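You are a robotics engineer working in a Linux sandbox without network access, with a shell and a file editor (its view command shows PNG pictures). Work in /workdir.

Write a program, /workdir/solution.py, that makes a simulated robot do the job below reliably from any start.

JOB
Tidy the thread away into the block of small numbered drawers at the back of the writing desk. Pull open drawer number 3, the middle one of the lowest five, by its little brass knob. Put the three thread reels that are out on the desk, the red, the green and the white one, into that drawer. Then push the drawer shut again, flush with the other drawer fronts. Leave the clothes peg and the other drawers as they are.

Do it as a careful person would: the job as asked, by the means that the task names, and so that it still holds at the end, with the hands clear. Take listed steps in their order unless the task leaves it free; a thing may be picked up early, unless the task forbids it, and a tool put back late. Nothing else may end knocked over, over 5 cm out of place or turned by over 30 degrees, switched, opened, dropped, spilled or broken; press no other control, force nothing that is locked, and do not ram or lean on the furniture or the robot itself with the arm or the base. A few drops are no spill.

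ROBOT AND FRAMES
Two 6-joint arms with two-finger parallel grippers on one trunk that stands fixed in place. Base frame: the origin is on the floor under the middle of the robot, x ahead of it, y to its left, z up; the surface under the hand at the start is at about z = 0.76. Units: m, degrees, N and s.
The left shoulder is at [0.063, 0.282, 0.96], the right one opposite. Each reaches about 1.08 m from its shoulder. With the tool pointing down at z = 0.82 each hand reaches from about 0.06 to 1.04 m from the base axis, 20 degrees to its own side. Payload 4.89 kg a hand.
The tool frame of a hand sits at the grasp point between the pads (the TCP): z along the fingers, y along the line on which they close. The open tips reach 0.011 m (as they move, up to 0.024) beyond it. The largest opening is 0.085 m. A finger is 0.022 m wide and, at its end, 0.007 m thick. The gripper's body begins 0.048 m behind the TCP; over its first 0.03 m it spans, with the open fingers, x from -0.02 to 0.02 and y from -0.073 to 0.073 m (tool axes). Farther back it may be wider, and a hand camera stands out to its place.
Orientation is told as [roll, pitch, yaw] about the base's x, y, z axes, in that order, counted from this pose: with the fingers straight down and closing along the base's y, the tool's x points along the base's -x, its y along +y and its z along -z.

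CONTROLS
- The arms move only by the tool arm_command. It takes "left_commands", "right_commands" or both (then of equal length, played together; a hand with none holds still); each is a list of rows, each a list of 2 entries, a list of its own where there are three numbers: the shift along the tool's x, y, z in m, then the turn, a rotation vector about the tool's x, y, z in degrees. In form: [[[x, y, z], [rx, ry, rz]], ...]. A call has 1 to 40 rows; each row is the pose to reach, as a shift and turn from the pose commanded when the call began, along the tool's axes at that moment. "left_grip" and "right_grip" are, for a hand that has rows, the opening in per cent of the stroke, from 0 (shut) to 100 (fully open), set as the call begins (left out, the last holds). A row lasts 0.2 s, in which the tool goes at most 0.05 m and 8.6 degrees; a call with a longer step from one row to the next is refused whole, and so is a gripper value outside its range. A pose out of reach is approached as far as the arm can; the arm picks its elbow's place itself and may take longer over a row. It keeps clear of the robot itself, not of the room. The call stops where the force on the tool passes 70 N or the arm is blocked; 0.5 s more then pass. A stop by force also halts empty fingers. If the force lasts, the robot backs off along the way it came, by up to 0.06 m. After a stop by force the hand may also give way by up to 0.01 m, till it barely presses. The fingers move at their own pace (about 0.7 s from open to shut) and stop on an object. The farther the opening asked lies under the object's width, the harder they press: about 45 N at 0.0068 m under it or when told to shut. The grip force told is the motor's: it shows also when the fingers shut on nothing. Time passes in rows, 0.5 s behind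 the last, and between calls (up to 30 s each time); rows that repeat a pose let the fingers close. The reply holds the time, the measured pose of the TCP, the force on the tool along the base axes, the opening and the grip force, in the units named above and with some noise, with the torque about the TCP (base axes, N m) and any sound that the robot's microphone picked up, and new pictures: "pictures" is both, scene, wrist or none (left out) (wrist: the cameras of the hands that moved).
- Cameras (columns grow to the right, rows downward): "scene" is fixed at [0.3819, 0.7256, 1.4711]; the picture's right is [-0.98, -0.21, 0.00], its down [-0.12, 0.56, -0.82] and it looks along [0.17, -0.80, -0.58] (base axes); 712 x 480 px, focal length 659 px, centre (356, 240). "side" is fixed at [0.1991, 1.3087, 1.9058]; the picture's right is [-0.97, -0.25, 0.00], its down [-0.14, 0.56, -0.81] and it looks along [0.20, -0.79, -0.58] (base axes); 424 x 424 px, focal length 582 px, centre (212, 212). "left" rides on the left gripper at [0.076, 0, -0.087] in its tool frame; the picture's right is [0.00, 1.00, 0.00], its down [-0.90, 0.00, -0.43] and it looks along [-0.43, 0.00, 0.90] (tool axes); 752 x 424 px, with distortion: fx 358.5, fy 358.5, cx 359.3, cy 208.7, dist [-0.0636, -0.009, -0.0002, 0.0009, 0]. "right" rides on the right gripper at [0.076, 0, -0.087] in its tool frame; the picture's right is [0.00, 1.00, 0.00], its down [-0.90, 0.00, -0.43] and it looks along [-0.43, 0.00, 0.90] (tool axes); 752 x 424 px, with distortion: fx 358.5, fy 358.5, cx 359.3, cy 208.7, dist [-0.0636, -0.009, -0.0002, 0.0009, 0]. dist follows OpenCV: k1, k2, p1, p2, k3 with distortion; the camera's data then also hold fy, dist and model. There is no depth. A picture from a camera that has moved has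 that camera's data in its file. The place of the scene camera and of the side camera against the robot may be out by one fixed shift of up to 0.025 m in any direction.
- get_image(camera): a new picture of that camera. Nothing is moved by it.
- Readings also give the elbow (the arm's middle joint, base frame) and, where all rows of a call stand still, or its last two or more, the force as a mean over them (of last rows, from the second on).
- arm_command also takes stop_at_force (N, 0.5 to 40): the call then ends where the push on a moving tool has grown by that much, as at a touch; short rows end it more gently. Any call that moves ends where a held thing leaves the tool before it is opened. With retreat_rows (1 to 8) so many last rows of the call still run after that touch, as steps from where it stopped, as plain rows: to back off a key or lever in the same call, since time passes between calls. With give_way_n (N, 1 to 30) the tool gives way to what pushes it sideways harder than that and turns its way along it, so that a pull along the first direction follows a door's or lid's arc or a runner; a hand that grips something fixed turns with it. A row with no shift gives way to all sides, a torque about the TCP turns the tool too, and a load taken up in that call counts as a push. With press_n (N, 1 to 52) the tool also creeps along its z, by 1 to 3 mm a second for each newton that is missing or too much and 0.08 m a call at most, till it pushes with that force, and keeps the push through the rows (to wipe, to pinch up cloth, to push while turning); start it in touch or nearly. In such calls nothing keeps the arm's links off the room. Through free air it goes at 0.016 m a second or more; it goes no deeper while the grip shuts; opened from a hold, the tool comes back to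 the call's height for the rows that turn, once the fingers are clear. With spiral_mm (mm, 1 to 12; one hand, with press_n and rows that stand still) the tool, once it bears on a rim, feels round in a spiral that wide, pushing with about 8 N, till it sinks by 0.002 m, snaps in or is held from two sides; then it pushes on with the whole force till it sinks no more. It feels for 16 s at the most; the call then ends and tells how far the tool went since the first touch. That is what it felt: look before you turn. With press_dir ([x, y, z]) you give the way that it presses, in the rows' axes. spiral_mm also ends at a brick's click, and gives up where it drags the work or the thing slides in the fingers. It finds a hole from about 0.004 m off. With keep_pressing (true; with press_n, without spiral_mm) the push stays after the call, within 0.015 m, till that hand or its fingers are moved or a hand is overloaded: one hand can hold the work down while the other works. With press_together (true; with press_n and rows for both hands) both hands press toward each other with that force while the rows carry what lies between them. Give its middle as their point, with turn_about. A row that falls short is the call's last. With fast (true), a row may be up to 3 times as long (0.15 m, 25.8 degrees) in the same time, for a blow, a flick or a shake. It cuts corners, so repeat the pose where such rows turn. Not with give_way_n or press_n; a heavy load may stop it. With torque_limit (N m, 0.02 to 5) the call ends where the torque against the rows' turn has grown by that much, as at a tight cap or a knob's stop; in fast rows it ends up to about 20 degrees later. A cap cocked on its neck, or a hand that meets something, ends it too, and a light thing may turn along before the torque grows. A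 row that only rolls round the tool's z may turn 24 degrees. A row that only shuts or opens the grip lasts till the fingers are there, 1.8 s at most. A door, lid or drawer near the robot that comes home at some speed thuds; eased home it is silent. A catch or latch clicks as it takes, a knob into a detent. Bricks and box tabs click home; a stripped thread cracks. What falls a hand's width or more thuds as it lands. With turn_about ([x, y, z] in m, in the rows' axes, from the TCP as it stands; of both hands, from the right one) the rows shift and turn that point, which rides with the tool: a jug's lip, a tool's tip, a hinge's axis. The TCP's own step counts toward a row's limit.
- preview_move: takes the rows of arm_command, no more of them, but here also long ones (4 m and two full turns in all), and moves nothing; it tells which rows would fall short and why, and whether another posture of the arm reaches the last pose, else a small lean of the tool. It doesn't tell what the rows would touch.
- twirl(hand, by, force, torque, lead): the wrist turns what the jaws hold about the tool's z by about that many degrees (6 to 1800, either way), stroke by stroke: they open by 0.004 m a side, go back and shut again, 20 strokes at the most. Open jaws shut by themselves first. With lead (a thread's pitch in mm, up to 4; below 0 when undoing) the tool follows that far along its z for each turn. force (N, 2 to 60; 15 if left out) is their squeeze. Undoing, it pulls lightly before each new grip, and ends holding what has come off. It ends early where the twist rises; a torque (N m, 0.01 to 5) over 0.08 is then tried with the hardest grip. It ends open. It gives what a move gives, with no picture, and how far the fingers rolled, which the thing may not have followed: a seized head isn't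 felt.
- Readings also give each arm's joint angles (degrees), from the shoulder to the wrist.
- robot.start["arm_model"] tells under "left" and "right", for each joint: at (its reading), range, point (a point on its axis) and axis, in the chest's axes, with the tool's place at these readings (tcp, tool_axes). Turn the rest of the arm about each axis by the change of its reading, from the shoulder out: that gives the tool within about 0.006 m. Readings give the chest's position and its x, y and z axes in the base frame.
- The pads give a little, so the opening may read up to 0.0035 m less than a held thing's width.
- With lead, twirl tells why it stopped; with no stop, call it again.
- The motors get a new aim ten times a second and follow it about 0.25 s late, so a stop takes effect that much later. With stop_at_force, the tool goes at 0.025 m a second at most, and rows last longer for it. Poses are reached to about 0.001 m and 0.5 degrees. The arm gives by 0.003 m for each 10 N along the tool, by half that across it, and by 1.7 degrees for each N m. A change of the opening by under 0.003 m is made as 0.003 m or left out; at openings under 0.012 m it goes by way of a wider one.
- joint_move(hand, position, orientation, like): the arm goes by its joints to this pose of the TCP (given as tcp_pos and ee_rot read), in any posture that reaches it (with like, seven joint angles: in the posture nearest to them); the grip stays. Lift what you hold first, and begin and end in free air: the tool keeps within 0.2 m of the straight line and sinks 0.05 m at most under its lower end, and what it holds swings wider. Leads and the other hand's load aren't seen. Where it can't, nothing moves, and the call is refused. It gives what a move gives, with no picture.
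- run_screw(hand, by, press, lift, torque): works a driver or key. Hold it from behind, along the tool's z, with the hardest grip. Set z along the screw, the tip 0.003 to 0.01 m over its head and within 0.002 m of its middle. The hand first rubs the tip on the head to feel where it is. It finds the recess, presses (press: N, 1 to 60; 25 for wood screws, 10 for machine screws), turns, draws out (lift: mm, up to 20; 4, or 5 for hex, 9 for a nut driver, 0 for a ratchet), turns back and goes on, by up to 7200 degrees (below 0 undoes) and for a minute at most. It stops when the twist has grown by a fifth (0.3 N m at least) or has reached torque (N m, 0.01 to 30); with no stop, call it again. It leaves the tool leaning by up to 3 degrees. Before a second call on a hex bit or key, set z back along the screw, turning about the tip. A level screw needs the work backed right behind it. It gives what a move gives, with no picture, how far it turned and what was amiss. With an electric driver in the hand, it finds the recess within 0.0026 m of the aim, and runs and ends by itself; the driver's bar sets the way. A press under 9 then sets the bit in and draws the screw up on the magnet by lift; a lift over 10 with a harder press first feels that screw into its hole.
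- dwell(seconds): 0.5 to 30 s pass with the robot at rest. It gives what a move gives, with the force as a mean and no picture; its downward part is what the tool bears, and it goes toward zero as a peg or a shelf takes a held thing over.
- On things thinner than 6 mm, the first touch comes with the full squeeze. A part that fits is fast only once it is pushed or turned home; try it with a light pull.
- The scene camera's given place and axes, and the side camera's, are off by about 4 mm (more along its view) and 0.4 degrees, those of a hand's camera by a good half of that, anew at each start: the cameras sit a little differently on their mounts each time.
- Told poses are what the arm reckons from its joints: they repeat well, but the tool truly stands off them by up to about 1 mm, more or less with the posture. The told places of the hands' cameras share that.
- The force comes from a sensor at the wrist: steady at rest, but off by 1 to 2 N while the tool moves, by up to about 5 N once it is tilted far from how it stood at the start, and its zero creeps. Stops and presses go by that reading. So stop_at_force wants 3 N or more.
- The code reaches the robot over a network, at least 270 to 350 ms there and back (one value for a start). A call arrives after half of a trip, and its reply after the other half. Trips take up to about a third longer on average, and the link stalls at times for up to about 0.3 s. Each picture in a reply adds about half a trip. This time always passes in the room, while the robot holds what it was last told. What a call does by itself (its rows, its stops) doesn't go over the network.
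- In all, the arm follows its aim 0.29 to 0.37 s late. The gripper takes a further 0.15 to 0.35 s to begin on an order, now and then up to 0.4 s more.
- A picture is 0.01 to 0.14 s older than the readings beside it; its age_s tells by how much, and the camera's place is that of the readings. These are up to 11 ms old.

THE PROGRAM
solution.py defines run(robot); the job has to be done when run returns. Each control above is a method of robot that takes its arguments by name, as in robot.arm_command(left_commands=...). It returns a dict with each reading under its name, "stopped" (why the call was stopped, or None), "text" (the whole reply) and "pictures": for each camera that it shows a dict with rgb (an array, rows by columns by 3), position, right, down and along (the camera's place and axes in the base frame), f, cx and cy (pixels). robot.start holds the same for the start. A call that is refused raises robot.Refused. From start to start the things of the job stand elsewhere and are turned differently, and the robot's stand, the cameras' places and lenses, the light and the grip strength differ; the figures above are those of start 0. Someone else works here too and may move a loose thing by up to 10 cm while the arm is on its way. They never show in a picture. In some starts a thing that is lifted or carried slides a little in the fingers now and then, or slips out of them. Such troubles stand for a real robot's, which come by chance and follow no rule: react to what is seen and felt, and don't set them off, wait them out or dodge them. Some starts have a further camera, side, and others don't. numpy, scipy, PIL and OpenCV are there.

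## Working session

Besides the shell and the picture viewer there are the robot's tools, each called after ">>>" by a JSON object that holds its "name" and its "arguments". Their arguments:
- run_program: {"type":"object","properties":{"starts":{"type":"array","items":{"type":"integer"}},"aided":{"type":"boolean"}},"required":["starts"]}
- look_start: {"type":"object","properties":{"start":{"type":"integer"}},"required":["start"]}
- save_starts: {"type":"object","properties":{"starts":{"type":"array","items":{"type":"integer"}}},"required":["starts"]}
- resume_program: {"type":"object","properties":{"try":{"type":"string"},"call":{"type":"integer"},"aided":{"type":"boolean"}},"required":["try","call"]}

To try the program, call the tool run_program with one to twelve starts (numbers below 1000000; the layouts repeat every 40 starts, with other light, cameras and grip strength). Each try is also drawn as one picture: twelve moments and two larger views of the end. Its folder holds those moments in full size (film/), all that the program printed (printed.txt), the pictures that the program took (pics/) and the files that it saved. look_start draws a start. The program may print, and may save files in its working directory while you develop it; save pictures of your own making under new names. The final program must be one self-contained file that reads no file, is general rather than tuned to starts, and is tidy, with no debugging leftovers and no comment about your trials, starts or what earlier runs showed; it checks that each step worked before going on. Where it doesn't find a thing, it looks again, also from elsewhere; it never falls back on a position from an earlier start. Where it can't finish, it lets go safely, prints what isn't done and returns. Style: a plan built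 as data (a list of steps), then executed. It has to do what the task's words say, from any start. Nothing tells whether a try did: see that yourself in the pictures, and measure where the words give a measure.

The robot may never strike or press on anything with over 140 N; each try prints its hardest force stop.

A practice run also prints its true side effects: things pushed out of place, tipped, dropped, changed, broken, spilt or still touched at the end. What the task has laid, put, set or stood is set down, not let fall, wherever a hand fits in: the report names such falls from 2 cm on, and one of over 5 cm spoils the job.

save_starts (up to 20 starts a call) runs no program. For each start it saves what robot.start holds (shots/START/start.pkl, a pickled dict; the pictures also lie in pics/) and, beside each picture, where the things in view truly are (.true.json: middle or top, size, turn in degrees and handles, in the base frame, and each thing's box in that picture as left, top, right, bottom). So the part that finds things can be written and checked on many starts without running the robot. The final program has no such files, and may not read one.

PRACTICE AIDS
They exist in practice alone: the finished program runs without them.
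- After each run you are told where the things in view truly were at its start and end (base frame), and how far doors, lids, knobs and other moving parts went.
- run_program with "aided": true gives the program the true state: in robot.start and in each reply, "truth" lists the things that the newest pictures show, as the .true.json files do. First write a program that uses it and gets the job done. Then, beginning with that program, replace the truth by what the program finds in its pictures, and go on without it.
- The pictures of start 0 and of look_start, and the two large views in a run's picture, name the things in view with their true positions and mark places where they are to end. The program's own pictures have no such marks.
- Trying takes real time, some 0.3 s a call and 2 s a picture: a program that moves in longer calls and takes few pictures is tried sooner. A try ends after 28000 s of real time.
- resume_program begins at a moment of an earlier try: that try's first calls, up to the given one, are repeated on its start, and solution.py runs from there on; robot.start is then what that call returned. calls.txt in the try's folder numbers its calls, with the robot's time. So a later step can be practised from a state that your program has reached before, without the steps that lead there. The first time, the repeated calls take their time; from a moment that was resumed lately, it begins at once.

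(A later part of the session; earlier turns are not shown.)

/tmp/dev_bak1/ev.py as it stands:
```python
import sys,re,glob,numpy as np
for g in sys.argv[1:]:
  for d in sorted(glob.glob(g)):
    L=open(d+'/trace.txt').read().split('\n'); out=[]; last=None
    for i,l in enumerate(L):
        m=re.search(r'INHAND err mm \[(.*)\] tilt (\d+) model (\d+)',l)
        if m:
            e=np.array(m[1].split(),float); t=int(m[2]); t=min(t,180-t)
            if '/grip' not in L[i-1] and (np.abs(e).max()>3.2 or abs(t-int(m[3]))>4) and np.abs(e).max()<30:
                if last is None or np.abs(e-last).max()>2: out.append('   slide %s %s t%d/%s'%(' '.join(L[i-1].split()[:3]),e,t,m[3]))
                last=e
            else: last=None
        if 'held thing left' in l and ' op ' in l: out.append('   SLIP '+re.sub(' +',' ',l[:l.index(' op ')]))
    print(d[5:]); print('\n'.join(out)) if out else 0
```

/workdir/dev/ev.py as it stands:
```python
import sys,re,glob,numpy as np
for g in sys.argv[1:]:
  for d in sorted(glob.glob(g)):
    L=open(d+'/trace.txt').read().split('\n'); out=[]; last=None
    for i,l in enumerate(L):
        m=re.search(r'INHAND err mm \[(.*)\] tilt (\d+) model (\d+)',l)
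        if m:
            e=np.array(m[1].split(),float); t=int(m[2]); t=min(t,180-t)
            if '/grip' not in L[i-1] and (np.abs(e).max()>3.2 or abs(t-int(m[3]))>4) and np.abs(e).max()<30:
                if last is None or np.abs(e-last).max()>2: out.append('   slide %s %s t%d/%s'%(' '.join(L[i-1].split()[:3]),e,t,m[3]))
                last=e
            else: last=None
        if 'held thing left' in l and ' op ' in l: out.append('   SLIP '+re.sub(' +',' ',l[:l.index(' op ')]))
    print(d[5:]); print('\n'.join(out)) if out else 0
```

>>> {"name": "run_program", "arguments": {"starts": [17,27,29,30,32,33,34,35], "aided": true}}

```text
start 17: the program ran to its end; ended at 367 s after 143 calls; force stops 0; side effects: none; picture: runs/013_start17/film.png
truly, at the start (base frame, m): sewing drawer number three middle [0.748, 0.12, 0.815], slid to 0.0 (shut 0.0, open 0.133); thread reel middle [0.509, 0.065, 0.781], turned -142.0 degrees; thread reel middle [0.574, 0.04, 0.781], turned -130.0 degrees; thread reel middle [0.545, -0.356, 0.781], turned -127.0 degrees; sewing drawer number twelve middle [0.748, 0.299, 1.045], slid to 0.0 (shut 0.0, open 0.133); sewing drawer number fifteen middle [0.748, -0.238, 1.045], slid to 0.0 (shut 0.0, open 0.133); sewing drawer number seven middle [0.748, 0.299, 0.93], slid to 0.0 (shut 0.0, open 0.133); sewing drawer number eleven middle [0.748, 0.478, 1.045], slid to 0.0 (shut 0.0, open 0.133); sewing drawer number thirteen middle [0.748, 0.12, 1.045], slid to 0.0 (shut 0.0, open 0.133); thread reel middle [0.793, -0.21, 1.034], turned -92.0 degrees; sewing drawer number fourteen middle [0.748, -0.059, 1.045], slid to 0.0 (shut 0.0, open 0.133); sewing drawer number ten middle [0.748, -0.238, 0.93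], slid to 0.0 (shut 0.0, open 0.133); sewing drawer number six middle [0.748, 0.478, 0.93], slid to 0.0 (shut 0.0, open 0.133); sewing drawer number eight middle [0.748, 0.12, 0.93], slid to 0.0 (shut 0.0, open 0.133); desk fan vanes middle [0.653, -0.5, 1.025], turned to 0.0 degrees (shut 0.0, open 180.0); sewing drawer number two middle [0.748, 0.299, 0.815], slid to 0.0 (shut 0.0, open 0.133)
truly, at the end (base frame, m): sewing drawer number three middle [0.748, 0.12, 0.815], slid to 0.0 (shut 0.0, open 0.133); thread reel middle [0.735, 0.168, 0.804], turned -137.0 degrees; thread reel middle [0.758, 0.121, 0.804], turned -46.0 degrees; thread reel middle [0.732, 0.074, 0.804], turned -84.0 degrees; desk fan vanes middle [0.653, -0.5, 1.025], turned to 0.0 degrees (shut 0.0, open 180.0); sewing drawer number eleven middle [0.748, 0.478, 1.045], slid to 0.0 (shut 0.0, open 0.133); desk fan speed dial middle [0.625, -0.5, 0.807], turned to 0.0 degrees (shut 0.0, open 120.0); sewing drawer number twelve middle [0.748, 0.299, 1.045], slid to 0.0 (shut 0.0, open 0.133); desk fan middle [0.695, -0.5, 0.959], turned -90.0 degrees; sewing drawer number six middle [0.748, 0.478, 0.93], slid to 0.0 (shut 0.0, open 0.133); sewing drawer number seven middle [0.748, 0.299, 0.93], slid to 0.0 (shut 0.0, open 0.133)
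truly, parts that move: sewing drawer number three slides from 0 (shut) to 133 (open) mm: 0 at the start, 0 to 132.6 on the way, 0 at the end; sewing drawer number twelve slides from 0 (shut) to 133 (open) mm: 0 at the start, 0 to 0 on the way, 0 at the end; sewing drawer number fifteen slides from 0 (shut) to 133 (open) mm: 0 at the start, 0 to 0 on the way, 0 at the end; sewing drawer number seven slides from 0 (shut) to 133 (open) mm: 0 at the start, 0 to 0 on the way, 0 at the end; sewing drawer number eleven slides from 0 (shut) to 133 (open) mm: 0 at the start, 0 to 0 on the way, 0 at the end; sewing drawer number thirteen slides from 0 (shut) to 133 (open) mm: 0 at the start, 0 to 0 on the way, 0 at the end; sewing drawer number fourteen slides from 0 (shut) to 133 (open) mm: 0 at the start, 0 to 0 on the way, 0 at the end; sewing drawer number ten slides from 0 (shut) to 133 (open) mm: 0 at the start, 0 to 0 on the way, 0 at the end
Done: draw the hands back.
Done: find the block of drawers.
Done: measure where drawer 3 is.
Trouble: the reel is no longer where it was.
Trouble: the reel slipped out of the fingers.
Done: clear the way and pull drawer 3 open.
Done: put the three reels into the drawer.
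Done: push the drawer shut.
Done: take the hands clear.

start 27: the program ran to its end; ended at 218 s after 87 calls; force stops 0; side effects: none; picture: runs/013_start27/film.png
truly, at the start (base frame, m): sewing drawer number three middle [0.798, 0.071, 0.815], slid to 0.0 (shut 0.0, open 0.133); thread reel middle [0.51, -0.039, 0.781], turned -41.0 degrees; thread reel middle [0.539, -0.293, 0.781], turned 25.0 degrees; thread reel middle [0.554, -0.233, 0.781], turned 90.0 degrees; sewing drawer number twelve middle [0.798, 0.25, 1.045], slid to 0.0 (shut 0.0, open 0.133); sewing drawer number thirteen middle [0.798, 0.071, 1.045], slid to 0.0 (shut 0.0, open 0.133); sewing drawer number seven middle [0.798, 0.25, 0.93], slid to 0.0 (shut 0.0, open 0.133); sewing drawer number eight middle [0.798, 0.071, 0.93], slid to 0.0 (shut 0.0, open 0.133); sewing drawer number fifteen middle [0.798, -0.287, 1.045], slid to 0.0 (shut 0.0, open 0.133); sewing drawer number eleven middle [0.798, 0.429, 1.045], slid to 0.0 (shut 0.0, open 0.133); thread reel middle [0.842, 0.097, 0.919], turned -96.0 degrees; desk fan vanes middle [0.703, -0.55, 1.025], turned to 0.0 degrees (shut 0.0, open 180.0); thread reel middle [0.843, 0.044, 0.919], turned -92.0 degrees; sewing drawer number two middle [0.798, 0.25, 0.815], slid to 0.0 (shut 0.0, open 0.133); sewing drawer number six middle [0.798, 0.429, 0.93], slid to 0.0 (shut 0.0, open 0.133); sewing drawer number fourteen middle [0.798, -0.109, 1.045], slid to 0.0 (shut 0.0, open 0.133)
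truly, at the end (base frame, m): sewing drawer number three middle [0.798, 0.071, 0.815], slid to 0.0 (shut 0.0, open 0.133); thread reel middle [0.784, 0.119, 0.804], turned -44.0 degrees; thread reel middle [0.783, 0.025, 0.804], turned 5.0 degrees; thread reel middle [0.81, 0.071, 0.804], turned 90.0 degrees; desk fan vanes middle [0.703, -0.55, 1.025], turned to 0.0 degrees (shut 0.0, open 180.0); sewing drawer number eleven middle [0.798, 0.429, 1.045], slid to 0.0 (shut 0.0, open 0.133); desk fan speed dial middle [0.675, -0.55, 0.807], turned to 0.0 degrees (shut 0.0, open 120.0); desk fan middle [0.745, -0.55, 0.959], turned -90.0 degrees; sewing drawer number twelve middle [0.798, 0.25, 1.045], slid to 0.0 (shut 0.0, open 0.133); sewing drawer number six middle [0.798, 0.429, 0.93], slid to 0.0 (shut 0.0, open 0.133); sewing drawer number seven middle [0.798, 0.25, 0.93], slid to 0.0 (shut 0.0, open 0.133)
truly, parts that move: sewing drawer number three slides from 0 (shut) to 133 (open) mm: 0 at the start, 0 to 132.6 on the way, 0 at the end; sewing drawer number twelve slides from 0 (shut) to 133 (open) mm: 0 at the start, 0 to 0 on the way, 0 at the end; sewing drawer number thirteen slides from 0 (shut) to 133 (open) mm: 0 at the start, 0 to 0 on the way, 0 at the end; sewing drawer number seven slides from 0 (shut) to 133 (open) mm: 0 at the start, 0 to 0 on the way, 0 at the end; sewing drawer number eight slides from 0 (shut) to 133 (open) mm: 0 at the start, 0 to 0 on the way, 0 at the end; sewing drawer number fifteen slides from 0 (shut) to 133 (open) mm: 0 at the start, 0 to 0 on the way, 0 at the end; sewing drawer number eleven slides from 0 (shut) to 133 (open) mm: 0 at the start, 0 to 0 on the way, 0 at the end; desk fan vanes turns from 0 (shut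) to 180 (open) degrees: 0 at the start, 0 to 0 on the way, 0 at the end
Done: draw the hands back.
Done: find the block of drawers.
Done: measure where drawer 3 is.
Done: clear the way and pull drawer 3 open.
Done: put the three reels into the drawer.
Done: push the drawer shut.
Done: take the hands clear.

start 29: the program ran to its end; ended at 245 s after 99 calls; force stops 0; side effects: none; picture: runs/013_start29/film.png
truly, at the start (base frame, m): sewing drawer number three middle [0.748, 0.07, 0.815], slid to 0.0 (shut 0.0, open 0.133); thread reel middle [0.422, 0.034, 0.781], turned 100.0 degrees; thread reel middle [0.486, 0.033, 0.781], turned 54.0 degrees; thread reel middle [0.625, -0.152, 0.781], turned 1.0 degrees; sewing drawer number fifteen middle [0.748, -0.288, 1.045], slid to 0.0 (shut 0.0, open 0.133); sewing drawer number twelve middle [0.748, 0.249, 1.045], slid to 0.0 (shut 0.0, open 0.133); sewing drawer number fourteen middle [0.748, -0.109, 1.045], slid to 0.0 (shut 0.0, open 0.133); sewing drawer number eleven middle [0.748, 0.428, 1.045], slid to 0.0 (shut 0.0, open 0.133); sewing drawer number thirteen middle [0.748, 0.07, 1.045], slid to 0.0 (shut 0.0, open 0.133); sewing drawer number ten middle [0.748, -0.288, 0.93], slid to 0.0 (shut 0.0, open 0.133); sewing drawer number seven middle [0.748, 0.249, 0.93], slid to 0.0 (shut 0.0, open 0.133); desk fan vanes middle [0.653, -0.55, 1.025], turned to 0.0 degrees (shut 0.0, open 180.0); sewing drawer number nine middle [0.748, -0.109, 0.93], slid to 0.0 (shut 0.0, open 0.133); sewing drawer number six middle [0.748, 0.428, 0.93], slid to 0.0 (shut 0.0, open 0.133); sewing drawer number eight middle [0.748, 0.07, 0.93], slid to 0.0 (shut 0.0, open 0.133); clothes peg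 middle [0.593, -0.3, 0.765], turned -90.0 degrees
truly, at the end (base frame, m): sewing drawer number three middle [0.748, 0.07, 0.815], slid to 0.0 (shut 0.0, open 0.133); thread reel middle [0.736, 0.117, 0.804], turned 90.0 degrees; thread reel middle [0.734, 0.026, 0.804], turned 53.0 degrees; thread reel middle [0.761, 0.071, 0.804], turned 1.0 degrees; desk fan vanes middle [0.653, -0.55, 1.025], turned to 0.0 degrees (shut 0.0, open 180.0); sewing drawer number eleven middle [0.748, 0.428, 1.045], slid to 0.0 (shut 0.0, open 0.133); sewing drawer number twelve middle [0.748, 0.249, 1.045], slid to 0.0 (shut 0.0, open 0.133); sewing drawer number six middle [0.748, 0.428, 0.93], slid to 0.0 (shut 0.0, open 0.133); sewing drawer number seven middle [0.748, 0.249, 0.93], slid to 0.0 (shut 0.0, open 0.133); desk fan speed dial middle [0.625, -0.55, 0.807], turned to 0.0 degrees (shut 0.0, open 120.0); desk fan middle [0.695, -0.55, 0.959], turned -90.0 degrees
truly, parts that move: sewing drawer number three slides from 0 (shut) to 133 (open) mm: 0 at the start, 0 to 132.6 on the way, 0 at the end; sewing drawer number fifteen slides from 0 (shut) to 133 (open) mm: 0 at the start, 0 to 0 on the way, 0 at the end; sewing drawer number twelve slides from 0 (shut) to 133 (open) mm: 0 at the start, 0 to 0 on the way, 0 at the end; sewing drawer number fourteen slides from 0 (shut) to 133 (open) mm: 0 at the start, 0 to 0 on the way, 0 at the end; sewing drawer number eleven slides from 0 (shut) to 133 (open) mm: 0 at the start, 0 to 0 on the way, 0 at the end; sewing drawer number thirteen slides from 0 (shut) to 133 (open) mm: 0 at the start, 0 to 0 on the way, 0 at the end; sewing drawer number ten slides from 0 (shut) to 133 (open) mm: 0 at the start, 0 to 0 on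 the way, 0 at the end; sewing drawer number seven slides from 0 (shut) to 133 (open) mm: 0 at the start, 0 to 0 on the way, 0 at the end
Done: draw the hands back.
Done: find the block of drawers.
Done: measure where drawer 3 is.
Done: clear the way and pull drawer 3 open.
Done: put the three reels into the drawer.
Done: push the drawer shut.
Done: take the hands clear.

start 30: the program ran to its end; ended at 291 s after 117 calls; force stops 0; side effects: none; picture: runs/013_start30/film.png
truly, at the start (base frame, m): sewing drawer number three middle [0.848, 0.17, 0.815], slid to 0.0 (shut 0.0, open 0.133); thread reel middle [0.706, 0.101, 0.781], turned 81.0 degrees; thread reel middle [0.591, 0.154, 0.781], turned 55.0 degrees; thread reel middle [0.606, -0.078, 0.781], turned 84.0 degrees; sewing drawer number fifteen middle [0.848, -0.187, 1.045], slid to 0.0 (shut 0.0, open 0.133); sewing drawer number twelve middle [0.848, 0.35, 1.045], slid to 0.0 (shut 0.0, open 0.133); sewing drawer number fourteen middle [0.848, -0.009, 1.045], slid to 0.0 (shut 0.0, open 0.133); sewing drawer number ten middle [0.848, -0.187, 0.93], slid to 0.0 (shut 0.0, open 0.133); sewing drawer number thirteen middle [0.848, 0.17, 1.045], slid to 0.0 (shut 0.0, open 0.133); thread reel middle [0.891, -0.036, 1.034], turned -91.0 degrees; sewing drawer number seven middle [0.848, 0.35, 0.93], slid to 0.0 (shut 0.0, open 0.133); desk fan vanes middle [0.753, -0.45, 1.025], turned to 0.0 degrees (shut 0.0, open 180.0); thread reel middle [0.893, 0.323, 1.034], turned -92.0 degrees; sewing drawer number nine middle [0.848, -0.009, 0.93], slid to 0.0 (shut 0.0, open 0.133); sewing drawer number eleven middle [0.848, 0.529, 1.045], slid to 0.0 (shut 0.0, open 0.133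); sewing drawer number eight middle [0.848, 0.17, 0.93], slid to 0.0 (shut 0.0, open 0.133)
truly, at the end (base frame, m): sewing drawer number three middle [0.848, 0.17, 0.815], slid to 0.0 (shut 0.0, open 0.133); thread reel middle [0.857, 0.168, 0.804], turned 84.0 degrees; thread reel middle [0.833, 0.215, 0.804], turned 53.0 degrees; thread reel middle [0.834, 0.122, 0.804], turned 84.0 degrees; desk fan vanes middle [0.753, -0.45, 1.025], turned to 0.0 degrees (shut 0.0, open 180.0); sewing drawer number eleven middle [0.848, 0.529, 1.045], slid to 0.0 (shut 0.0, open 0.133); sewing drawer number twelve middle [0.848, 0.35, 1.045], slid to 0.0 (shut 0.0, open 0.133); sewing drawer number six middle [0.848, 0.529, 0.93], slid to 0.0 (shut 0.0, open 0.133); thread reel middle [0.891, 0.502, 1.034], turned -90.0 degrees; sewing drawer number seven middle [0.848, 0.35, 0.93], slid to 0.0 (shut 0.0, open 0.133); desk fan speed dial middle [0.725, -0.45, 0.807], turned to 0.0 degrees (shut 0.0, open 120.0); desk fan middle [0.795, -0.45, 0.959], turned -90.0 degrees; thread reel middle [0.893, 0.323, 1.034], turned -92.0 degrees
truly, parts that move: sewing drawer number three slides from 0 (shut) to 133 (open) mm: 0 at the start, 0 to 132.6 on the way, 0 at the end; sewing drawer number fifteen slides from 0 (shut) to 133 (open) mm: 0 at the start, 0 to 0 on the way, 0 at the end; sewing drawer number twelve slides from 0 (shut) to 133 (open) mm: 0 at the start, 0 to 0 on the way, 0 at the end; sewing drawer number fourteen slides from 0 (shut) to 133 (open) mm: 0 at the start, 0 to 0 on the way, 0 at the end; sewing drawer number ten slides from 0 (shut) to 133 (open) mm: 0 at the start, 0 to 0 on the way, 0 at the end; sewing drawer number thirteen slides from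 0 (shut) to 133 (open) mm: 0 at the start, 0 to 0 on the way, 0 at the end; sewing drawer number seven slides from 0 (shut) to 133 (open) mm: 0 at the start, 0 to 0 on the way, 0 at the end; desk fan vanes turns from 0 (shut) to 180 (open) degrees: 0 at the start, 0 to 0 on the way, 0 at the end
Done: draw the hands back.
Done: find the block of drawers.
Done: measure where drawer 3 is.
Trouble: the reel is no longer where it was.
Done: clear the way and pull drawer 3 open.
Done: put the three reels into the drawer.
Done: push the drawer shut.
Done: take the hands clear.

start 32: the program ran to its end; ended at 463 s after 182 calls; force stops 0; side effects: none; picture: runs/013_start32/film.png
truly, at the start (base frame, m): sewing drawer number three middle [0.898, 0.02, 0.815], slid to 0.0 (shut 0.0, open 0.133); thread reel middle [0.586, 0.043, 0.781], turned 40.0 degrees; thread reel middle [0.603, -0.267, 0.781], turned -25.0 degrees; thread reel middle [0.74, -0.169, 0.781], turned -87.0 degrees; sewing drawer number fifteen middle [0.898, -0.338, 1.045], slid to 0.0 (shut 0.0, open 0.133)
truly, at the end (base frame, m): sewing drawer number three middle [0.898, 0.02, 0.815], slid to 0.0 (shut 0.0, open 0.133); thread reel middle [0.883, 0.065, 0.804], turned 45.0 degrees; thread reel middle [0.884, -0.027, 0.804], turned -22.0 degrees; thread reel middle [0.91, 0.018, 0.804], turned -123.0 degrees; desk fan vanes middle [0.803, -0.6, 1.025], turned to 0.0 degrees (shut 0.0, open 180.0); sewing drawer number eleven middle [0.898, 0.378, 1.045], slid to 0.0 (shut 0.0, open 0.133); desk fan speed dial middle [0.775, -0.6, 0.807], turned to 0.0 degrees (shut 0.0, open 120.0); desk fan middle [0.845, -0.6, 0.959], turned -90.0 degrees; sewing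 drawer number twelve middle [0.898, 0.199, 1.045], slid to 0.0 (shut 0.0, open 0.133); sewing drawer number six middle [0.898, 0.378, 0.93], slid to 0.0 (shut 0.0, open 0.133); sewing drawer number seven middle [0.898, 0.199, 0.93], slid to 0.0 (shut 0.0, open 0.133)
truly, parts that move: sewing drawer number three slides from 0 (shut) to 133 (open) mm: 0 at the start, 0 to 132.6 on the way, 0 at the end; sewing drawer number fifteen slides from 0 (shut) to 133 (open) mm: 0 at the start, 0 to 0 on the way, 0 at the end; desk fan vanes turns from 0 (shut) to 180 (open) degrees: 0 at the start, 0 to 0 on the way, 0 at the end; desk fan speed dial turns from 0 (shut) to 120 (open) degrees: 0 at the start, 0 to 0 on the way, 0 at the end; sewing drawer number thirteen slides from 0 (shut) to 133 (open) mm: 0 at the start, 0 to 0 on the way, 0 at the end; sewing drawer number twelve slides from 0 (shut) to 133 (open) mm: 0 at the start, 0 to 0 on the way, 0 at the end; sewing drawer number eight slides from 0 (shut) to 133 (open) mm: 0 at the start, 0 to 0 on the way, 0 at the end; sewing drawer number seven slides from 0 (shut) to 133 (open) mm: 0 at the start, 0 to 0 on the way, 0 at the end
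Done: draw the hands back.
Done: find the block of drawers.
Done: measure where drawer 3 is.
Done: clear the way and pull drawer 3 open.
Trouble: the reel slipped out of the fingers.
Trouble: the fingers did not shut on the reel.
Trouble: the reel slipped out of the fingers.
Trouble: the reel slipped out of the fingers.
Trouble: the reel slipped out of the fingers.
Done: put the three reels into the drawer.
Done: push the drawer shut.
Done: take the hands clear.

start 33: the program ran to its end; ended at 243 s after 96 calls; force stops 0; side effects: none; picture: runs/013_start33/film.png
truly, at the start (base frame, m): sewing drawer number three middle [0.848, 0.12, 0.815], slid to 0.0 (shut 0.0, open 0.133); thread reel middle [0.558, 0.03, 0.781], turned -50.0 degrees; thread reel middle [0.662, -0.109, 0.781], turned 147.0 degrees; thread reel middle [0.643, 0.042, 0.781], turned -75.0 degrees; sewing drawer number twelve middle [0.848, 0.3, 1.045], slid to 0.0 (shut 0.0, open 0.133); thread reel middle [0.891, 0.325, 1.034], turned -87.0 degrees; sewing drawer number eleven middle [0.848, 0.479, 1.045], slid to 0.0 (shut 0.0, open 0.133); sewing drawer number seven middle [0.848, 0.3, 0.93], slid to 0.0 (shut 0.0, open 0.133); sewing drawer number thirteen middle [0.848, 0.12, 1.045], slid to 0.0 (shut 0.0, open 0.133); sewing drawer number six middle [0.848, 0.479, 0.93], slid to 0.0 (shut 0.0, open 0.133); sewing drawer number fifteen middle [0.848, -0.237, 1.045], slid to 0.0 (shut 0.0, open 0.133); sewing drawer number fourteen middle [0.848, -0.059, 1.045], slid to 0.0 (shut 0.0, open 0.133); sewing drawer number eight middle [0.848, 0.12, 0.93], slid to 0.0 (shut 0.0, open 0.133); sewing drawer number two middle [0.848, 0.3, 0.815], slid to 0.0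 (shut 0.0, open 0.133); sewing drawer number ten middle [0.848, -0.237, 0.93], slid to 0.0 (shut 0.0, open 0.133); sewing drawer number nine middle [0.848, -0.059, 0.93], slid to 0.0 (shut 0.0, open 0.133)
truly, at the end (base frame, m): sewing drawer number three middle [0.848, 0.12, 0.815], slid to 0.0 (shut 0.0, open 0.133); thread reel middle [0.833, 0.169, 0.804], turned -69.0 degrees; thread reel middle [0.858, 0.116, 0.804], turned 147.0 degrees; thread reel middle [0.83, 0.071, 0.804], turned -86.0 degrees; desk fan vanes middle [0.753, -0.5, 1.025], turned to 0.0 degrees (shut 0.0, open 180.0); sewing drawer number eleven middle [0.848, 0.479, 1.045], slid to 0.0 (shut 0.0, open 0.133); desk fan middle [0.795, -0.5, 0.959], turned -90.0 degrees; desk fan speed dial middle [0.725, -0.5, 0.807], turned to 0.0 degrees (shut 0.0, open 120.0); sewing drawer number twelve middle [0.848, 0.3, 1.045], slid to 0.0 (shut 0.0, open 0.133); sewing drawer number six middle [0.848, 0.479, 0.93], slid to 0.0 (shut 0.0, open 0.133); sewing drawer number seven middle [0.848, 0.3, 0.93], slid to 0.0 (shut 0.0, open 0.133); thread reel middle [0.891, 0.325, 1.034], turned -87.0 degrees
truly, parts that move: sewing drawer number three slides from 0 (shut) to 133 (open) mm: 0 at the start, 0 to 132.6 on the way, 0 at the end; sewing drawer number twelve slides from 0 (shut) to 133 (open) mm: 0 at the start, 0 to 0 on the way, 0 at the end; sewing drawer number eleven slides from 0 (shut) to 133 (open) mm: 0 at the start, 0 to 0 on the way, 0 at the end; sewing drawer number seven slides from 0 (shut) to 133 (open) mm: 0 at the start, 0 to 0 on the way, 0 at the end; sewing drawer number thirteen slides from 0 (shut) to 133 (open) mm: 0 at the start, 0 to 0 on the way, 0 at the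 end; sewing drawer number six slides from 0 (shut) to 133 (open) mm: 0 at the start, 0 to 0 on the way, 0 at the end; sewing drawer number fifteen slides from 0 (shut) to 133 (open) mm: 0 at the start, 0 to 0 on the way, 0 at the end; sewing drawer number fourteen slides from 0 (shut) to 133 (open) mm: 0 at the start, 0 to 0 on the way, 0 at the end
Done: draw the hands back.
Done: find the block of drawers.
Done: measure where drawer 3 is.
Trouble: the fingers did not shut on the reel.
Done: clear the way and pull drawer 3 open.
Done: put the three reels into the drawer.
Done: push the drawer shut.
Done: take the hands clear.

start 34: the program ran to its end; ended at 223 s after 87 calls; force stops 0; side effects: none; picture: runs/013_start34/film.png
truly, at the start (base frame, m): sewing drawer number three middle [0.748, 0.17, 0.815], slid to 0.0 (shut 0.0, open 0.133); thread reel middle [0.557, -0.093, 0.781], turned -110.0 degrees; thread reel middle [0.607, -0.169, 0.781], turned -138.0 degrees; thread reel middle [0.487, -0.252, 0.781], turned 81.0 degrees; desk fan vanes middle [0.653, -0.45, 1.025], turned to 0.0 degrees (shut 0.0, open 180.0); sewing drawer number thirteen middle [0.748, 0.17, 1.045], slid to 0.0 (shut 0.0, open 0.133); sewing drawer number fifteen middle [0.748, -0.188, 1.045], slid to 0.0 (shut 0.0, open 0.133); sewing drawer number twelve middle [0.748, 0.349, 1.045], slid to 0.0 (shut 0.0, open 0.133); thread reel middle [0.79, -0.214, 1.034], turned -93.0 degrees; sewing drawer number ten middle [0.748, -0.188, 0.93], slid to 0.0 (shut 0.0, open 0.133); thread reel middle [0.793, 0.323, 1.034], turned -92.0 degrees; sewing drawer number eight middle [0.748, 0.17, 0.93], slid to 0.0 (shut 0.0, open 0.133); sewing drawer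 number fourteen middle [0.748, -0.009, 1.045], slid to 0.0 (shut 0.0, open 0.133); clothes peg middle [0.45, -0.29, 0.765], turned -90.0 degrees; desk fan middle [0.695, -0.45, 0.959], turned -90.0 degrees; sewing drawer number seven middle [0.748, 0.349, 0.93], slid to 0.0 (shut 0.0, open 0.133)
truly, at the end (base frame, m): sewing drawer number three middle [0.748, 0.17, 0.815], slid to 0.0 (shut 0.0, open 0.133); thread reel middle [0.734, 0.124, 0.804], turned -108.0 degrees; thread reel middle [0.76, 0.173, 0.804], turned -138.0 degrees; thread reel middle [0.732, 0.219, 0.804], turned 86.0 degrees; desk fan vanes middle [0.653, -0.45, 1.025], turned to 0.0 degrees (shut 0.0, open 180.0); sewing drawer number eleven middle [0.748, 0.528, 1.045], slid to 0.0 (shut 0.0, open 0.133); desk fan speed dial middle [0.625, -0.45, 0.807], turned to 0.0 degrees (shut 0.0, open 120.0); sewing drawer number twelve middle [0.748, 0.349, 1.045], slid to 0.0 (shut 0.0, open 0.133); desk fan middle [0.695, -0.45, 0.959], turned -90.0 degrees; sewing drawer number six middle [0.748, 0.528, 0.93], slid to 0.0 (shut 0.0, open 0.133); clothes peg middle [0.45, -0.29, 0.765], turned -90.0 degrees; thread reel middle [0.791, 0.502, 1.034], turned -90.0 degrees; sewing drawer number seven middle [0.748, 0.349, 0.93], slid to 0.0 (shut 0.0, open 0.133); thread reel middle [0.793, 0.323, 1.034], turned -92.0 degrees
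truly, parts that move: sewing drawer number three slides from 0 (shut) to 133 (open) mm: 0 at the start, 0 to 132.6 on the way, 0 at the end; desk fan vanes turns from 0 (shut) to 180 (open) degrees: 0 at the start, 0 to 0 on the way, 0 at the end; sewing drawer number thirteen slides from 0 (shut) to 133 (open) mm: 0 at the start, 0 to 0 on the way, 0 at the end; sewing drawer number fifteen slides from 0 (shut) to 133 (open) mm: 0 at the start, 0 to 0 on the way, 0 at the end; sewing drawer number twelve slides from 0 (shut) to 133 (open) mm: 0 at the start, 0 to 0 on the way, 0 at the end; sewing drawer number ten slides from 0 (shut) to 133 (open) mm: 0 at the start, 0 to 0 on the way, 0 at the end; sewing drawer number eight slides from 0 (shut) to 133 (open) mm: 0 at the start, 0 to 0 on the way, 0 at the end; sewing drawer number fourteen slides from 0 (shut) to 133 (open) mm: 0 at the start, 0 to 0 on the way, 0 at the end
Done: draw the hands back.
Done: find the block of drawers.
Done: measure where drawer 3 is.
Done: clear the way and pull drawer 3 open.
Done: put the three reels into the drawer.
Done: push the drawer shut.
Done: take the hands clear.

start 35: the program ran to its end; ended at 443 s after 176 calls; force stops 0; side effects: none; picture: runs/013_start35/film.png
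truly, at the start (base frame, m): sewing drawer number three middle [0.748, 0.07, 0.815], slid to 0.0 (shut 0.0, open 0.133); thread reel middle [0.563, 0.011, 0.781], turned -52.0 degrees; thread reel middle [0.474, -0.121, 0.781], turned 32.0 degrees; thread reel middle [0.364, -0.19, 0.781], turned -108.0 degrees; sewing drawer number fifteen middle [0.748, -0.288, 1.045], slid to 0.0 (shut 0.0, open 0.133); sewing drawer number twelve middle [0.748, 0.249, 1.045], slid to 0.0 (shut 0.0, open 0.133); sewing drawer number fourteen middle [0.748, -0.109, 1.045], slid to 0.0 (shut 0.0, open 0.133); sewing drawer number thirteen middle [0.748, 0.07, 1.045], slid to 0.0 (shut 0.0, open 0.133); thread reel middle [0.791, -0.136, 1.034], turned -91.0 degrees; thread reel middle [0.791, 0.275, 1.034], turned -87.0 degrees; thread reel middle [0.79, -0.314, 1.034], turned -93.0 degrees; sewing drawer number ten middle [0.748, -0.288, 0.93], slid to 0.0 (shut 0.0, open 0.133); thread reel middle [0.792, -0.082, 1.034], turned -88.0 degrees; sewing drawer number seven middle [0.748, 0.249, 0.93], slid to 0.0 (shut 0.0, open 0.133); sewing drawer number nine middle [0.748, -0.109, 0.93], slid to 0.0 (shut 0.0, open 0.133); sewing drawer number eleven middle [0.748, 0.428, 1.045], slid to 0.0 (shut 0.0, open 0.133)
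truly, at the end (base frame, m): sewing drawer number three middle [0.748, 0.07, 0.815], slid to 0.0 (shut 0.0, open 0.133); thread reel middle [0.734, 0.022, 0.804], turned -34.0 degrees; thread reel middle [0.758, 0.067, 0.804], turned -18.0 degrees; thread reel middle [0.734, 0.117, 0.804], turned -107.0 degrees; desk fan vanes middle [0.653, -0.55, 1.025], turned to 0.0 degrees (shut 0.0, open 180.0); sewing drawer number eleven middle [0.748, 0.428, 1.045], slid to 0.0 (shut 0.0, open 0.133); desk fan speed dial middle [0.625, -0.55, 0.807], turned to 0.0 degrees (shut 0.0, open 120.0); desk fan middle [0.695, -0.55, 0.959], turned -90.0 degrees; sewing drawer number twelve middle [0.748, 0.249, 1.045], slid to 0.0 (shut 0.0, open 0.133); sewing drawer number six middle [0.748, 0.428, 0.93], slid to 0.0 (shut 0.0, open 0.133); thread reel middle [0.791, 0.456, 1.034], turned -85.0 degrees; sewing drawer number seven middle [0.748, 0.249, 0.93], slid to 0.0 (shut 0.0, open 0.133); thread reel middle [0.791, 0.275, 1.034], turned -87.0 degrees
truly, parts that move: sewing drawer number three slides from 0 (shut) to 133 (open) mm: 0 at the start, 0 to 132.6 on the way, 0 at the end; sewing drawer number fifteen slides from 0 (shut) to 133 (open) mm: 0 at the start, 0 to 0 on the way, 0 at the end; sewing drawer number twelve slides from 0 (shut) to 133 (open) mm: 0 at the start, 0 to 0 on the way, 0 at the end; sewing drawer number fourteen slides from 0 (shut) to 133 (open) mm: 0 at the start, 0 to 0 on the way, 0 at the end; sewing drawer number thirteen slides from 0 (shut) to 133 (open) mm: 0 at the start, 0 to 0 on the way, 0 at the end; sewing drawer number ten slides from 0 (shut) to 133 (open) mm: 0 at the start, 0 to 0 on the way, 0 at the end; sewing drawer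 number seven slides from 0 (shut) to 133 (open) mm: 0 at the start, 0 to 0 on the way, 0 at the end; sewing drawer number nine slides from 0 (shut) to 133 (open) mm: 0 at the start, 0 to 0 on the way, 0 at the end
Done: draw the hands back.
Done: find the block of drawers.
Done: measure where drawer 3 is.
Done: clear the way and pull drawer 3 open.
Trouble: the reel slipped out of the fingers.
Trouble: the reel has slid in the fingers.
Trouble: the reel has slid in the fingers.
Done: put the three reels into the drawer.
Done: push the drawer shut.
Done: take the hands clear.
```

```bash
cd /workdir; grep -B2 "has slid" runs/013_start35/trace.txt | sed 's/  */ /g' | cut -c1-150; python3 dev/ev.py 'runs/013*' | cut -c1-120; for s in 013_start32 013_start33 012_start22; do grep -v INHAND runs/$s/trace.txt | grep -B4 -A6 "did not shut" | grep "LOOK\|grip" | sed 's/  */ /g' | cut -c1-150; done;  grep -h SEAT runs/013*/trace.txt | awk '($3>2||$3<-2||$4>6||$4<-6){printf "%s/%s ",$3,$4}'
```

```text
 INHAND err mm [0.5 0.7 0. ] tilt 0 model 0
SEAT #18 14 34
>>> Trouble: the reel has slid in the fingers.
--
 INHAND err mm [-2.3 1.3 -0.2] tilt 179 model 0
SEAT #28 -13 36
>>> Trouble: the reel has slid in the fingers.
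013_start17
   SLIP  60.0 l open_drawer/shift/put_on_desk/set_down/go 8 [-0.1304 -0.2084 0.8607] [0.1, 0.0, 0.0]
013_start27
013_start29
013_start30
013_start32
   SLIP  157.1 l stow_reels/stow/go 13 [-0.1098 -0.1325 0.9301] [0.0, -14.0, 0.3]
   slide 231.6 l stow_reels/shift/take [-0.8 -0.1  3.3] t90/90
   SLIP  272.3 l stow_reels/shift/put_on_desk/set_down/go 27 [-0.1729 -0.229 0.9547] [-1.2, -43.4, 31.4]
   SLIP  345.5 l stow_reels/stow/go 18 [-0.1572 -0.1428 0.8652] [0.0, -13.8, 0.2]
   SLIP  375.4 l stow_reels/stow/go 13 [-0.1414 -0.1518 0.9311] [-0.2, -13.7, 0.3]
013_start33
   slide 101.0 l stow_reels/stow/go [-3.4  0.   2.8] t4/0
013_start34
013_start35
   SLIP  147.5 l stow_reels/stow/go 15 [-0.1651 -0.116 0.8963] [-0.3, 0.0, 0.0]
   slide 177.8 l recover [  0.5   1.  -14. ] t0/0
LOOK #21 (['L[ -48. -157.] err[-2.1 0.3] t93'], 'known', 1, 'clutter', 625) cpu 1.5
 192.3 l stow_reels/shift/take/grip 6 [-0.0554 -0.1591 0.7897] [-0.1, -30.1, 13.6] op 0.0484 F [0.1, 0.1, -0.3] 
 196.8 l recover/grip 6 [-0.0554 -0.1591 0.7897] [-0.1, -30.1, 13.6] op 0.0625 F [0.2, 0.0, -0.3] 
LOOK #22 (['L[ -49. -156.] err[-2.7 -0.1] t93'], 'known', 0, 'clutter', 616) cpu 1.1
LOOK_AT_FRONT #22 0.1329096247715336 cpu 1.1
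LOOK #4 (['U[-146. -78.] err[-1. 0.] t0', 'U[-128. -229.] err[-1.9 0.8] t0', 'U[-231. -90.] err[-0.6 0.4] t0'], 'known', 3, 'clutter', 275) cpu 1.2
 38.2 l open_drawer/shift/take/grip 6 [-0.1464 -0.0784 0.8051] [-0.1, -0.1, 0.0] op 0.0 F [-0.5, -0.4, 0.1] 
LOOK #5 (['U[-127. -229.] err[-0.5 0.4] t0', 'U[-220. -24.] err[-0.2 0.4] t0', 'U[-231. -90.] err[-0.6 0.4] t0'], 'known', 3, 'clutter', 259) cpu 1.4
LOOK #6 (['U[-128. -229.] err[-1.1 0.4] t0', 'U[-220. -24.] err[-0.2 -0. ] t0', 'U[-231. -90.] err[-0.6 0.4] t0'], 'known', 3, 'clutter', 247) cpu 1.4
LOOK #4 (['U[-203. -213.] err[-0.3 -0.7] t0', 'U[-160. -46.] err[-0.2 0.8] t0'], 'known', 3, 'clutter', 250) cpu 0.9
 38.9 l open_drawer/shift/take/grip 6 [-0.1601 -0.0452 0.8051] [-0.2, -0.1, 0.0] op 0.0 F [0.2, -0.4, 1.1] 
LOOK #5 (['U[-178. -415.] err[-0. 0.4] t0', 'U[-204. -212.] err[-0.5 0.7] t0', 'U[-110. 12.] err[-0.7 0.9] t0'], 'known', 3, 'clutter', 260) cpu 1.6
LOOK #6 (['U[-110. 13.] err[0.1 1.1] t0'], 'known', 3, 'clutter', 306) cpu 0.7
3/6 3/6 4/6 -4/0 14/34 -13/36 
```

```bash
cd /workdir && wc -l dev/p*.py && cat dev/build.sh && cat dev/p1.py
```

```text
  183 dev/p1.py
  333 dev/p2.py
  253 dev/p3.py
  515 dev/p4.py
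 1284 total
#!/bin/bash
# build.sh [extra dev files]: no arguments = the clean final program
cd /workdir; cat dev/p1.py dev/p2.py dev/p3.py dev/p4.py > dev/sol.py; cat dev/sol.py "$@" > solution.py; python3 -m py_compile solution.py; wc -l solution.py
"""Put the three thread reels away in drawer 3 of the block on the writing desk.

Places are given in the desk frame unless named otherwise: its origin lies on the floor under
the middle of drawer 3's shut front, x points into the block, y to the left and z up.
"""
from contextlib import contextmanager
from dataclasses import dataclass
from functools import cache
from itertools import pairwise, product

import cv2
import numpy as np
from scipy.optimize import least_squares
from scipy.spatial.transform import Rotation

# The furniture, in metres.
DESK_Z = 0.76
DESK_X = (-0.355, 0.0)
DESK_Y = (-0.765, 0.465)
COLUMN_PITCH, ROW_PITCH = 0.179, 0.115
LABEL_Z, LABEL_HALF = 0.854, np.array([0.015, 0.009])
LABELS = np.array([[0.0, column * COLUMN_PITCH, LABEL_Z + row * ROW_PITCH]
                   for row in range(3) for column in (2, 1, 0, -1, -2)])
OUR_LABEL = 2

EX, EY, EZ = np.eye(3)


def turn(axis, degrees):
    return Rotation.from_rotvec(np.asarray(axis, float) * degrees, degrees=True).as_matrix()


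# ---------------------------------------------------------------- cameras

class View:
    """A picture with its camera, placed in the desk frame and set right by the mount's error."""

    def __init__(self, picture, desk=(0.0, 0.0, 0.0), mount=(0.0,) * 6):
        axes = np.column_stack([picture[k] for k in ("right", "down", "along")])
        to_desk = turn(EZ, -desk[2])
        self.position = to_desk @ (picture["position"] + axes @ mount[:3] - [desk[0], desk[1], 0])
        self.axes = to_desk @ axes @ turn(mount[3:], 1.0)
        self.focal = np.array([picture["f"], picture.get("fy", picture["f"])])
        self.centre = np.array([picture["cx"], picture["cy"]])
        self.dist = np.array(picture.get("dist", np.zeros(5)), float)
        self.rgb = picture["rgb"]

    def project(self, points):
        """Pixels of points; those out of the lens's field land far outside the picture."""
        local = (np.asarray(points) - self.position) @ self.axes
        depth = np.maximum(local[..., 2], 1e-3)
        x, y = local[..., 0] / depth, local[..., 1] / depth
        k1, k2, p1, p2, k3 = self.dist
        r2 = np.minimum(x * x + y * y, 2.5)
        gain = 1 + r2 * (k1 + r2 * (k2 + r2 * k3))
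        skew = 2 * np.clip(p1 * y + p2 * x, -0.05, 0.05)
        plane = np.stack([x * (gain + skew) + p2 * r2, y * (gain + skew) + p1 * r2], -1)
        return plane * self.focal + self.centre

    def rays(self, pixels):
        plane = ((np.asarray(pixels, float) - self.centre) / self.focal).reshape(-1, 1, 2)
        plane = cv2.undistortPointsIter(plane, np.eye(3), self.dist, None, None,
                                        (cv2.TERM_CRITERIA_COUNT, 20, 0))[:, 0]
        return np.column_stack([plane, np.ones(len(plane))]) @ self.axes.T

    def on_level(self, pixels, z):
        rays = self.rays(pixels)
        return self.position + rays * ((z - self.position[2]) / np.minimum(rays[:, 2:], -1e-3))

    def holds(self, pixels, border=2):
        height, width = self.rgb.shape[:2]
        return np.all((pixels >= border) & (pixels <= [width - 1 - border, height - 1 - border]), -1)


def sample(image, pixels):
    """Image values at an array of pixel positions that has two or more leading dimensions."""
    flat = pixels.reshape(pixels.shape[0], -1, 2).astype(np.float32)
    values = cv2.remap(image, flat, None, cv2.INTER_LINEAR, borderMode=cv2.BORDER_REPLICATE)
    return values.reshape(pixels.shape[:-1] + image.shape[2:])


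# ---------------------------------------------------------------- finding the block

def whiteness(rgb):
    return rgb[..., 1:].astype(np.float32).mean(-1)


def white_patches(view, z):
    """Places of the white patches on dark wood that, at this height, are as wide as a label."""
    white = cv2.GaussianBlur(view.rgb.min(-1).astype(np.float32), (0, 0), 0.8)
    ground = cv2.medianBlur(view.rgb.min(-1), 81)
    mask = ((white - ground > 45) & (ground < 90)).astype(np.uint8)
    mask = cv2.morphologyEx(mask, cv2.MORPH_CLOSE, np.ones((3, 5), np.uint8))
    crowding = cv2.blur(mask.astype(np.float32), (121, 121))
    places = []
    for contour in cv2.findContours(mask, cv2.RETR_EXTERNAL, cv2.CHAIN_APPROX_SIMPLE)[0]:
        hull = cv2.convexHull(contour)
        m = cv2.moments(hull)
        if m["m00"] < 40 or cv2.contourArea(contour) < 0.6 * m["m00"]:
            continue
        middle = np.array([m["m10"], m["m01"]]) / m["m00"]
        half_width = [m["m00"] / np.ptp(hull[:, 0, 1]) / 2, 0]
        ends = view.on_level([middle - half_width, middle + half_width], z)
        if (0.7 < np.linalg.norm(ends[0] - ends[1]) / (2 * LABEL_HALF[0]) < 1.3
                and crowding[int(middle[1]), int(middle[0])] < 0.25):
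            places.append(ends.mean(0)[:2])
    return places


def measure_label(view, white, place, reach):
    """Pixel of the middle of a wholly visible label within reach of a place, or None."""
    step, band = 0.0005, 5
    half = np.round(LABEL_HALF / step).astype(int)
    ys, zs = (np.arange(-n, n + 1) * step for n in half + band + int(reach / step))
    if not view.holds(view.project(place), 12):
        return None
    pixels = view.project(place + zs[:, None, None] * EZ + ys[None, :, None] * EY)
    patch = sample(white, pixels)
    ramps = [np.arange(-n - band, n + band + 1) for n in half]
    contrasts = []
    for axis, side in product((0, 1), (-1, 1)):
        inward = half[axis] - side * ramps[axis]
        across = np.sign(inward) * (abs(inward) <= band) / band
        along = (abs(ramps[1 - axis]) <= half[1 - axis]) / (2 * half[1 - axis] + 1)
        kernel = np.outer(across, along) if axis else np.outer(along, across)
        contrasts.append(cv2.matchTemplate(patch, kernel.astype(np.float32), cv2.TM_CCORR))
    total = np.mean(contrasts, 0)
    row, column = np.unravel_index(total.argmax(), total.shape)
    weakest = min(contrast[row, column] for contrast in contrasts)
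    within = 0 < row < total.shape[0] - 1 and 0 < column < total.shape[1] - 1
    if not within or weakest < max(25.0, 0.5 * total.max()):
        return None
    weight = np.maximum(total - 0.85 * total.max(), 0)
    inner = pixels[half[1] + band:-half[1] - band, half[0] + band:-half[0] - band]
    return np.tensordot(weight, inner, 2) / weight.sum()


def measure_labels(view, reach, skip=()):
    white = whiteness(view.rgb)
    found = {i: measure_label(view, white, place, reach)
             for i, place in enumerate(LABELS) if i not in skip}
    return {i: pixel for i, pixel in found.items() if pixel is not None}


def guess_desk(pictures):
    """The desk's x, y and yaw in the base frame that put the most labels on white patches."""
    nowhere = [np.array([9.0, 9.0])]
    rows = [np.array(sum((white_patches(View(p), z) for p in pictures), nowhere))
            for z in LABELS[::5, 2]]
    best, best_score = None, 3.5
    for yaw in np.arange(-30, 30.1, 1.0):
        line = LABELS[:5, 1:2] * turn(EZ, yaw)[:2, 1]
        origins = (np.vstack(rows)[:, None] - line).reshape(-1, 2)
        score = 0
        for seen in rows:
            gap = np.linalg.norm((origins[:, None] + line)[:, :, None] - seen, axis=-1).min(1)
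            score = score + np.maximum(1 - (gap / 0.02) ** 2, 0).sum(-1)
        if score.max() > best_score:
            best, best_score = np.append(origins[score.argmax()], yaw), score.max()
    if best is None:
        return None
    shifted = [best + n * COLUMN_PITCH * turn(EZ, best[2])[:, 1] for n in (0, -1, 1)]
    return max(shifted, key=lambda d: sum(len(measure_labels(View(p, d), 0.02)) for p in pictures))


def fit_desk(sightings, desk):
    """Fit the desk's place and both cameras' mount errors to (hand, picture, labels) sightings."""
    spread = np.tile([0.002] * 3 + [0.25] * 3, 2)

    def split(values):
        return values[:3], {"left": values[3:9] * spread[:6], "right": values[9:] * spread[:6]}

    def misfit(values):
        place, mounts = split(values)
        parts = [values[3:]]
        for hand, picture, labels in sightings:
            expected = View(picture, place, mounts[hand]).project(LABELS[list(labels)])
            parts.append((expected - list(labels.values())).ravel() / 0.6)
        return np.concatenate(parts)

    fit = least_squares(misfit, np.append(desk, np.zeros(12)), loss="soft_l1", f_scale=2.0,
                        x_scale=[0.002, 0.002, 0.3] + [1.0] * 12)
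    return split(fit.x)
```

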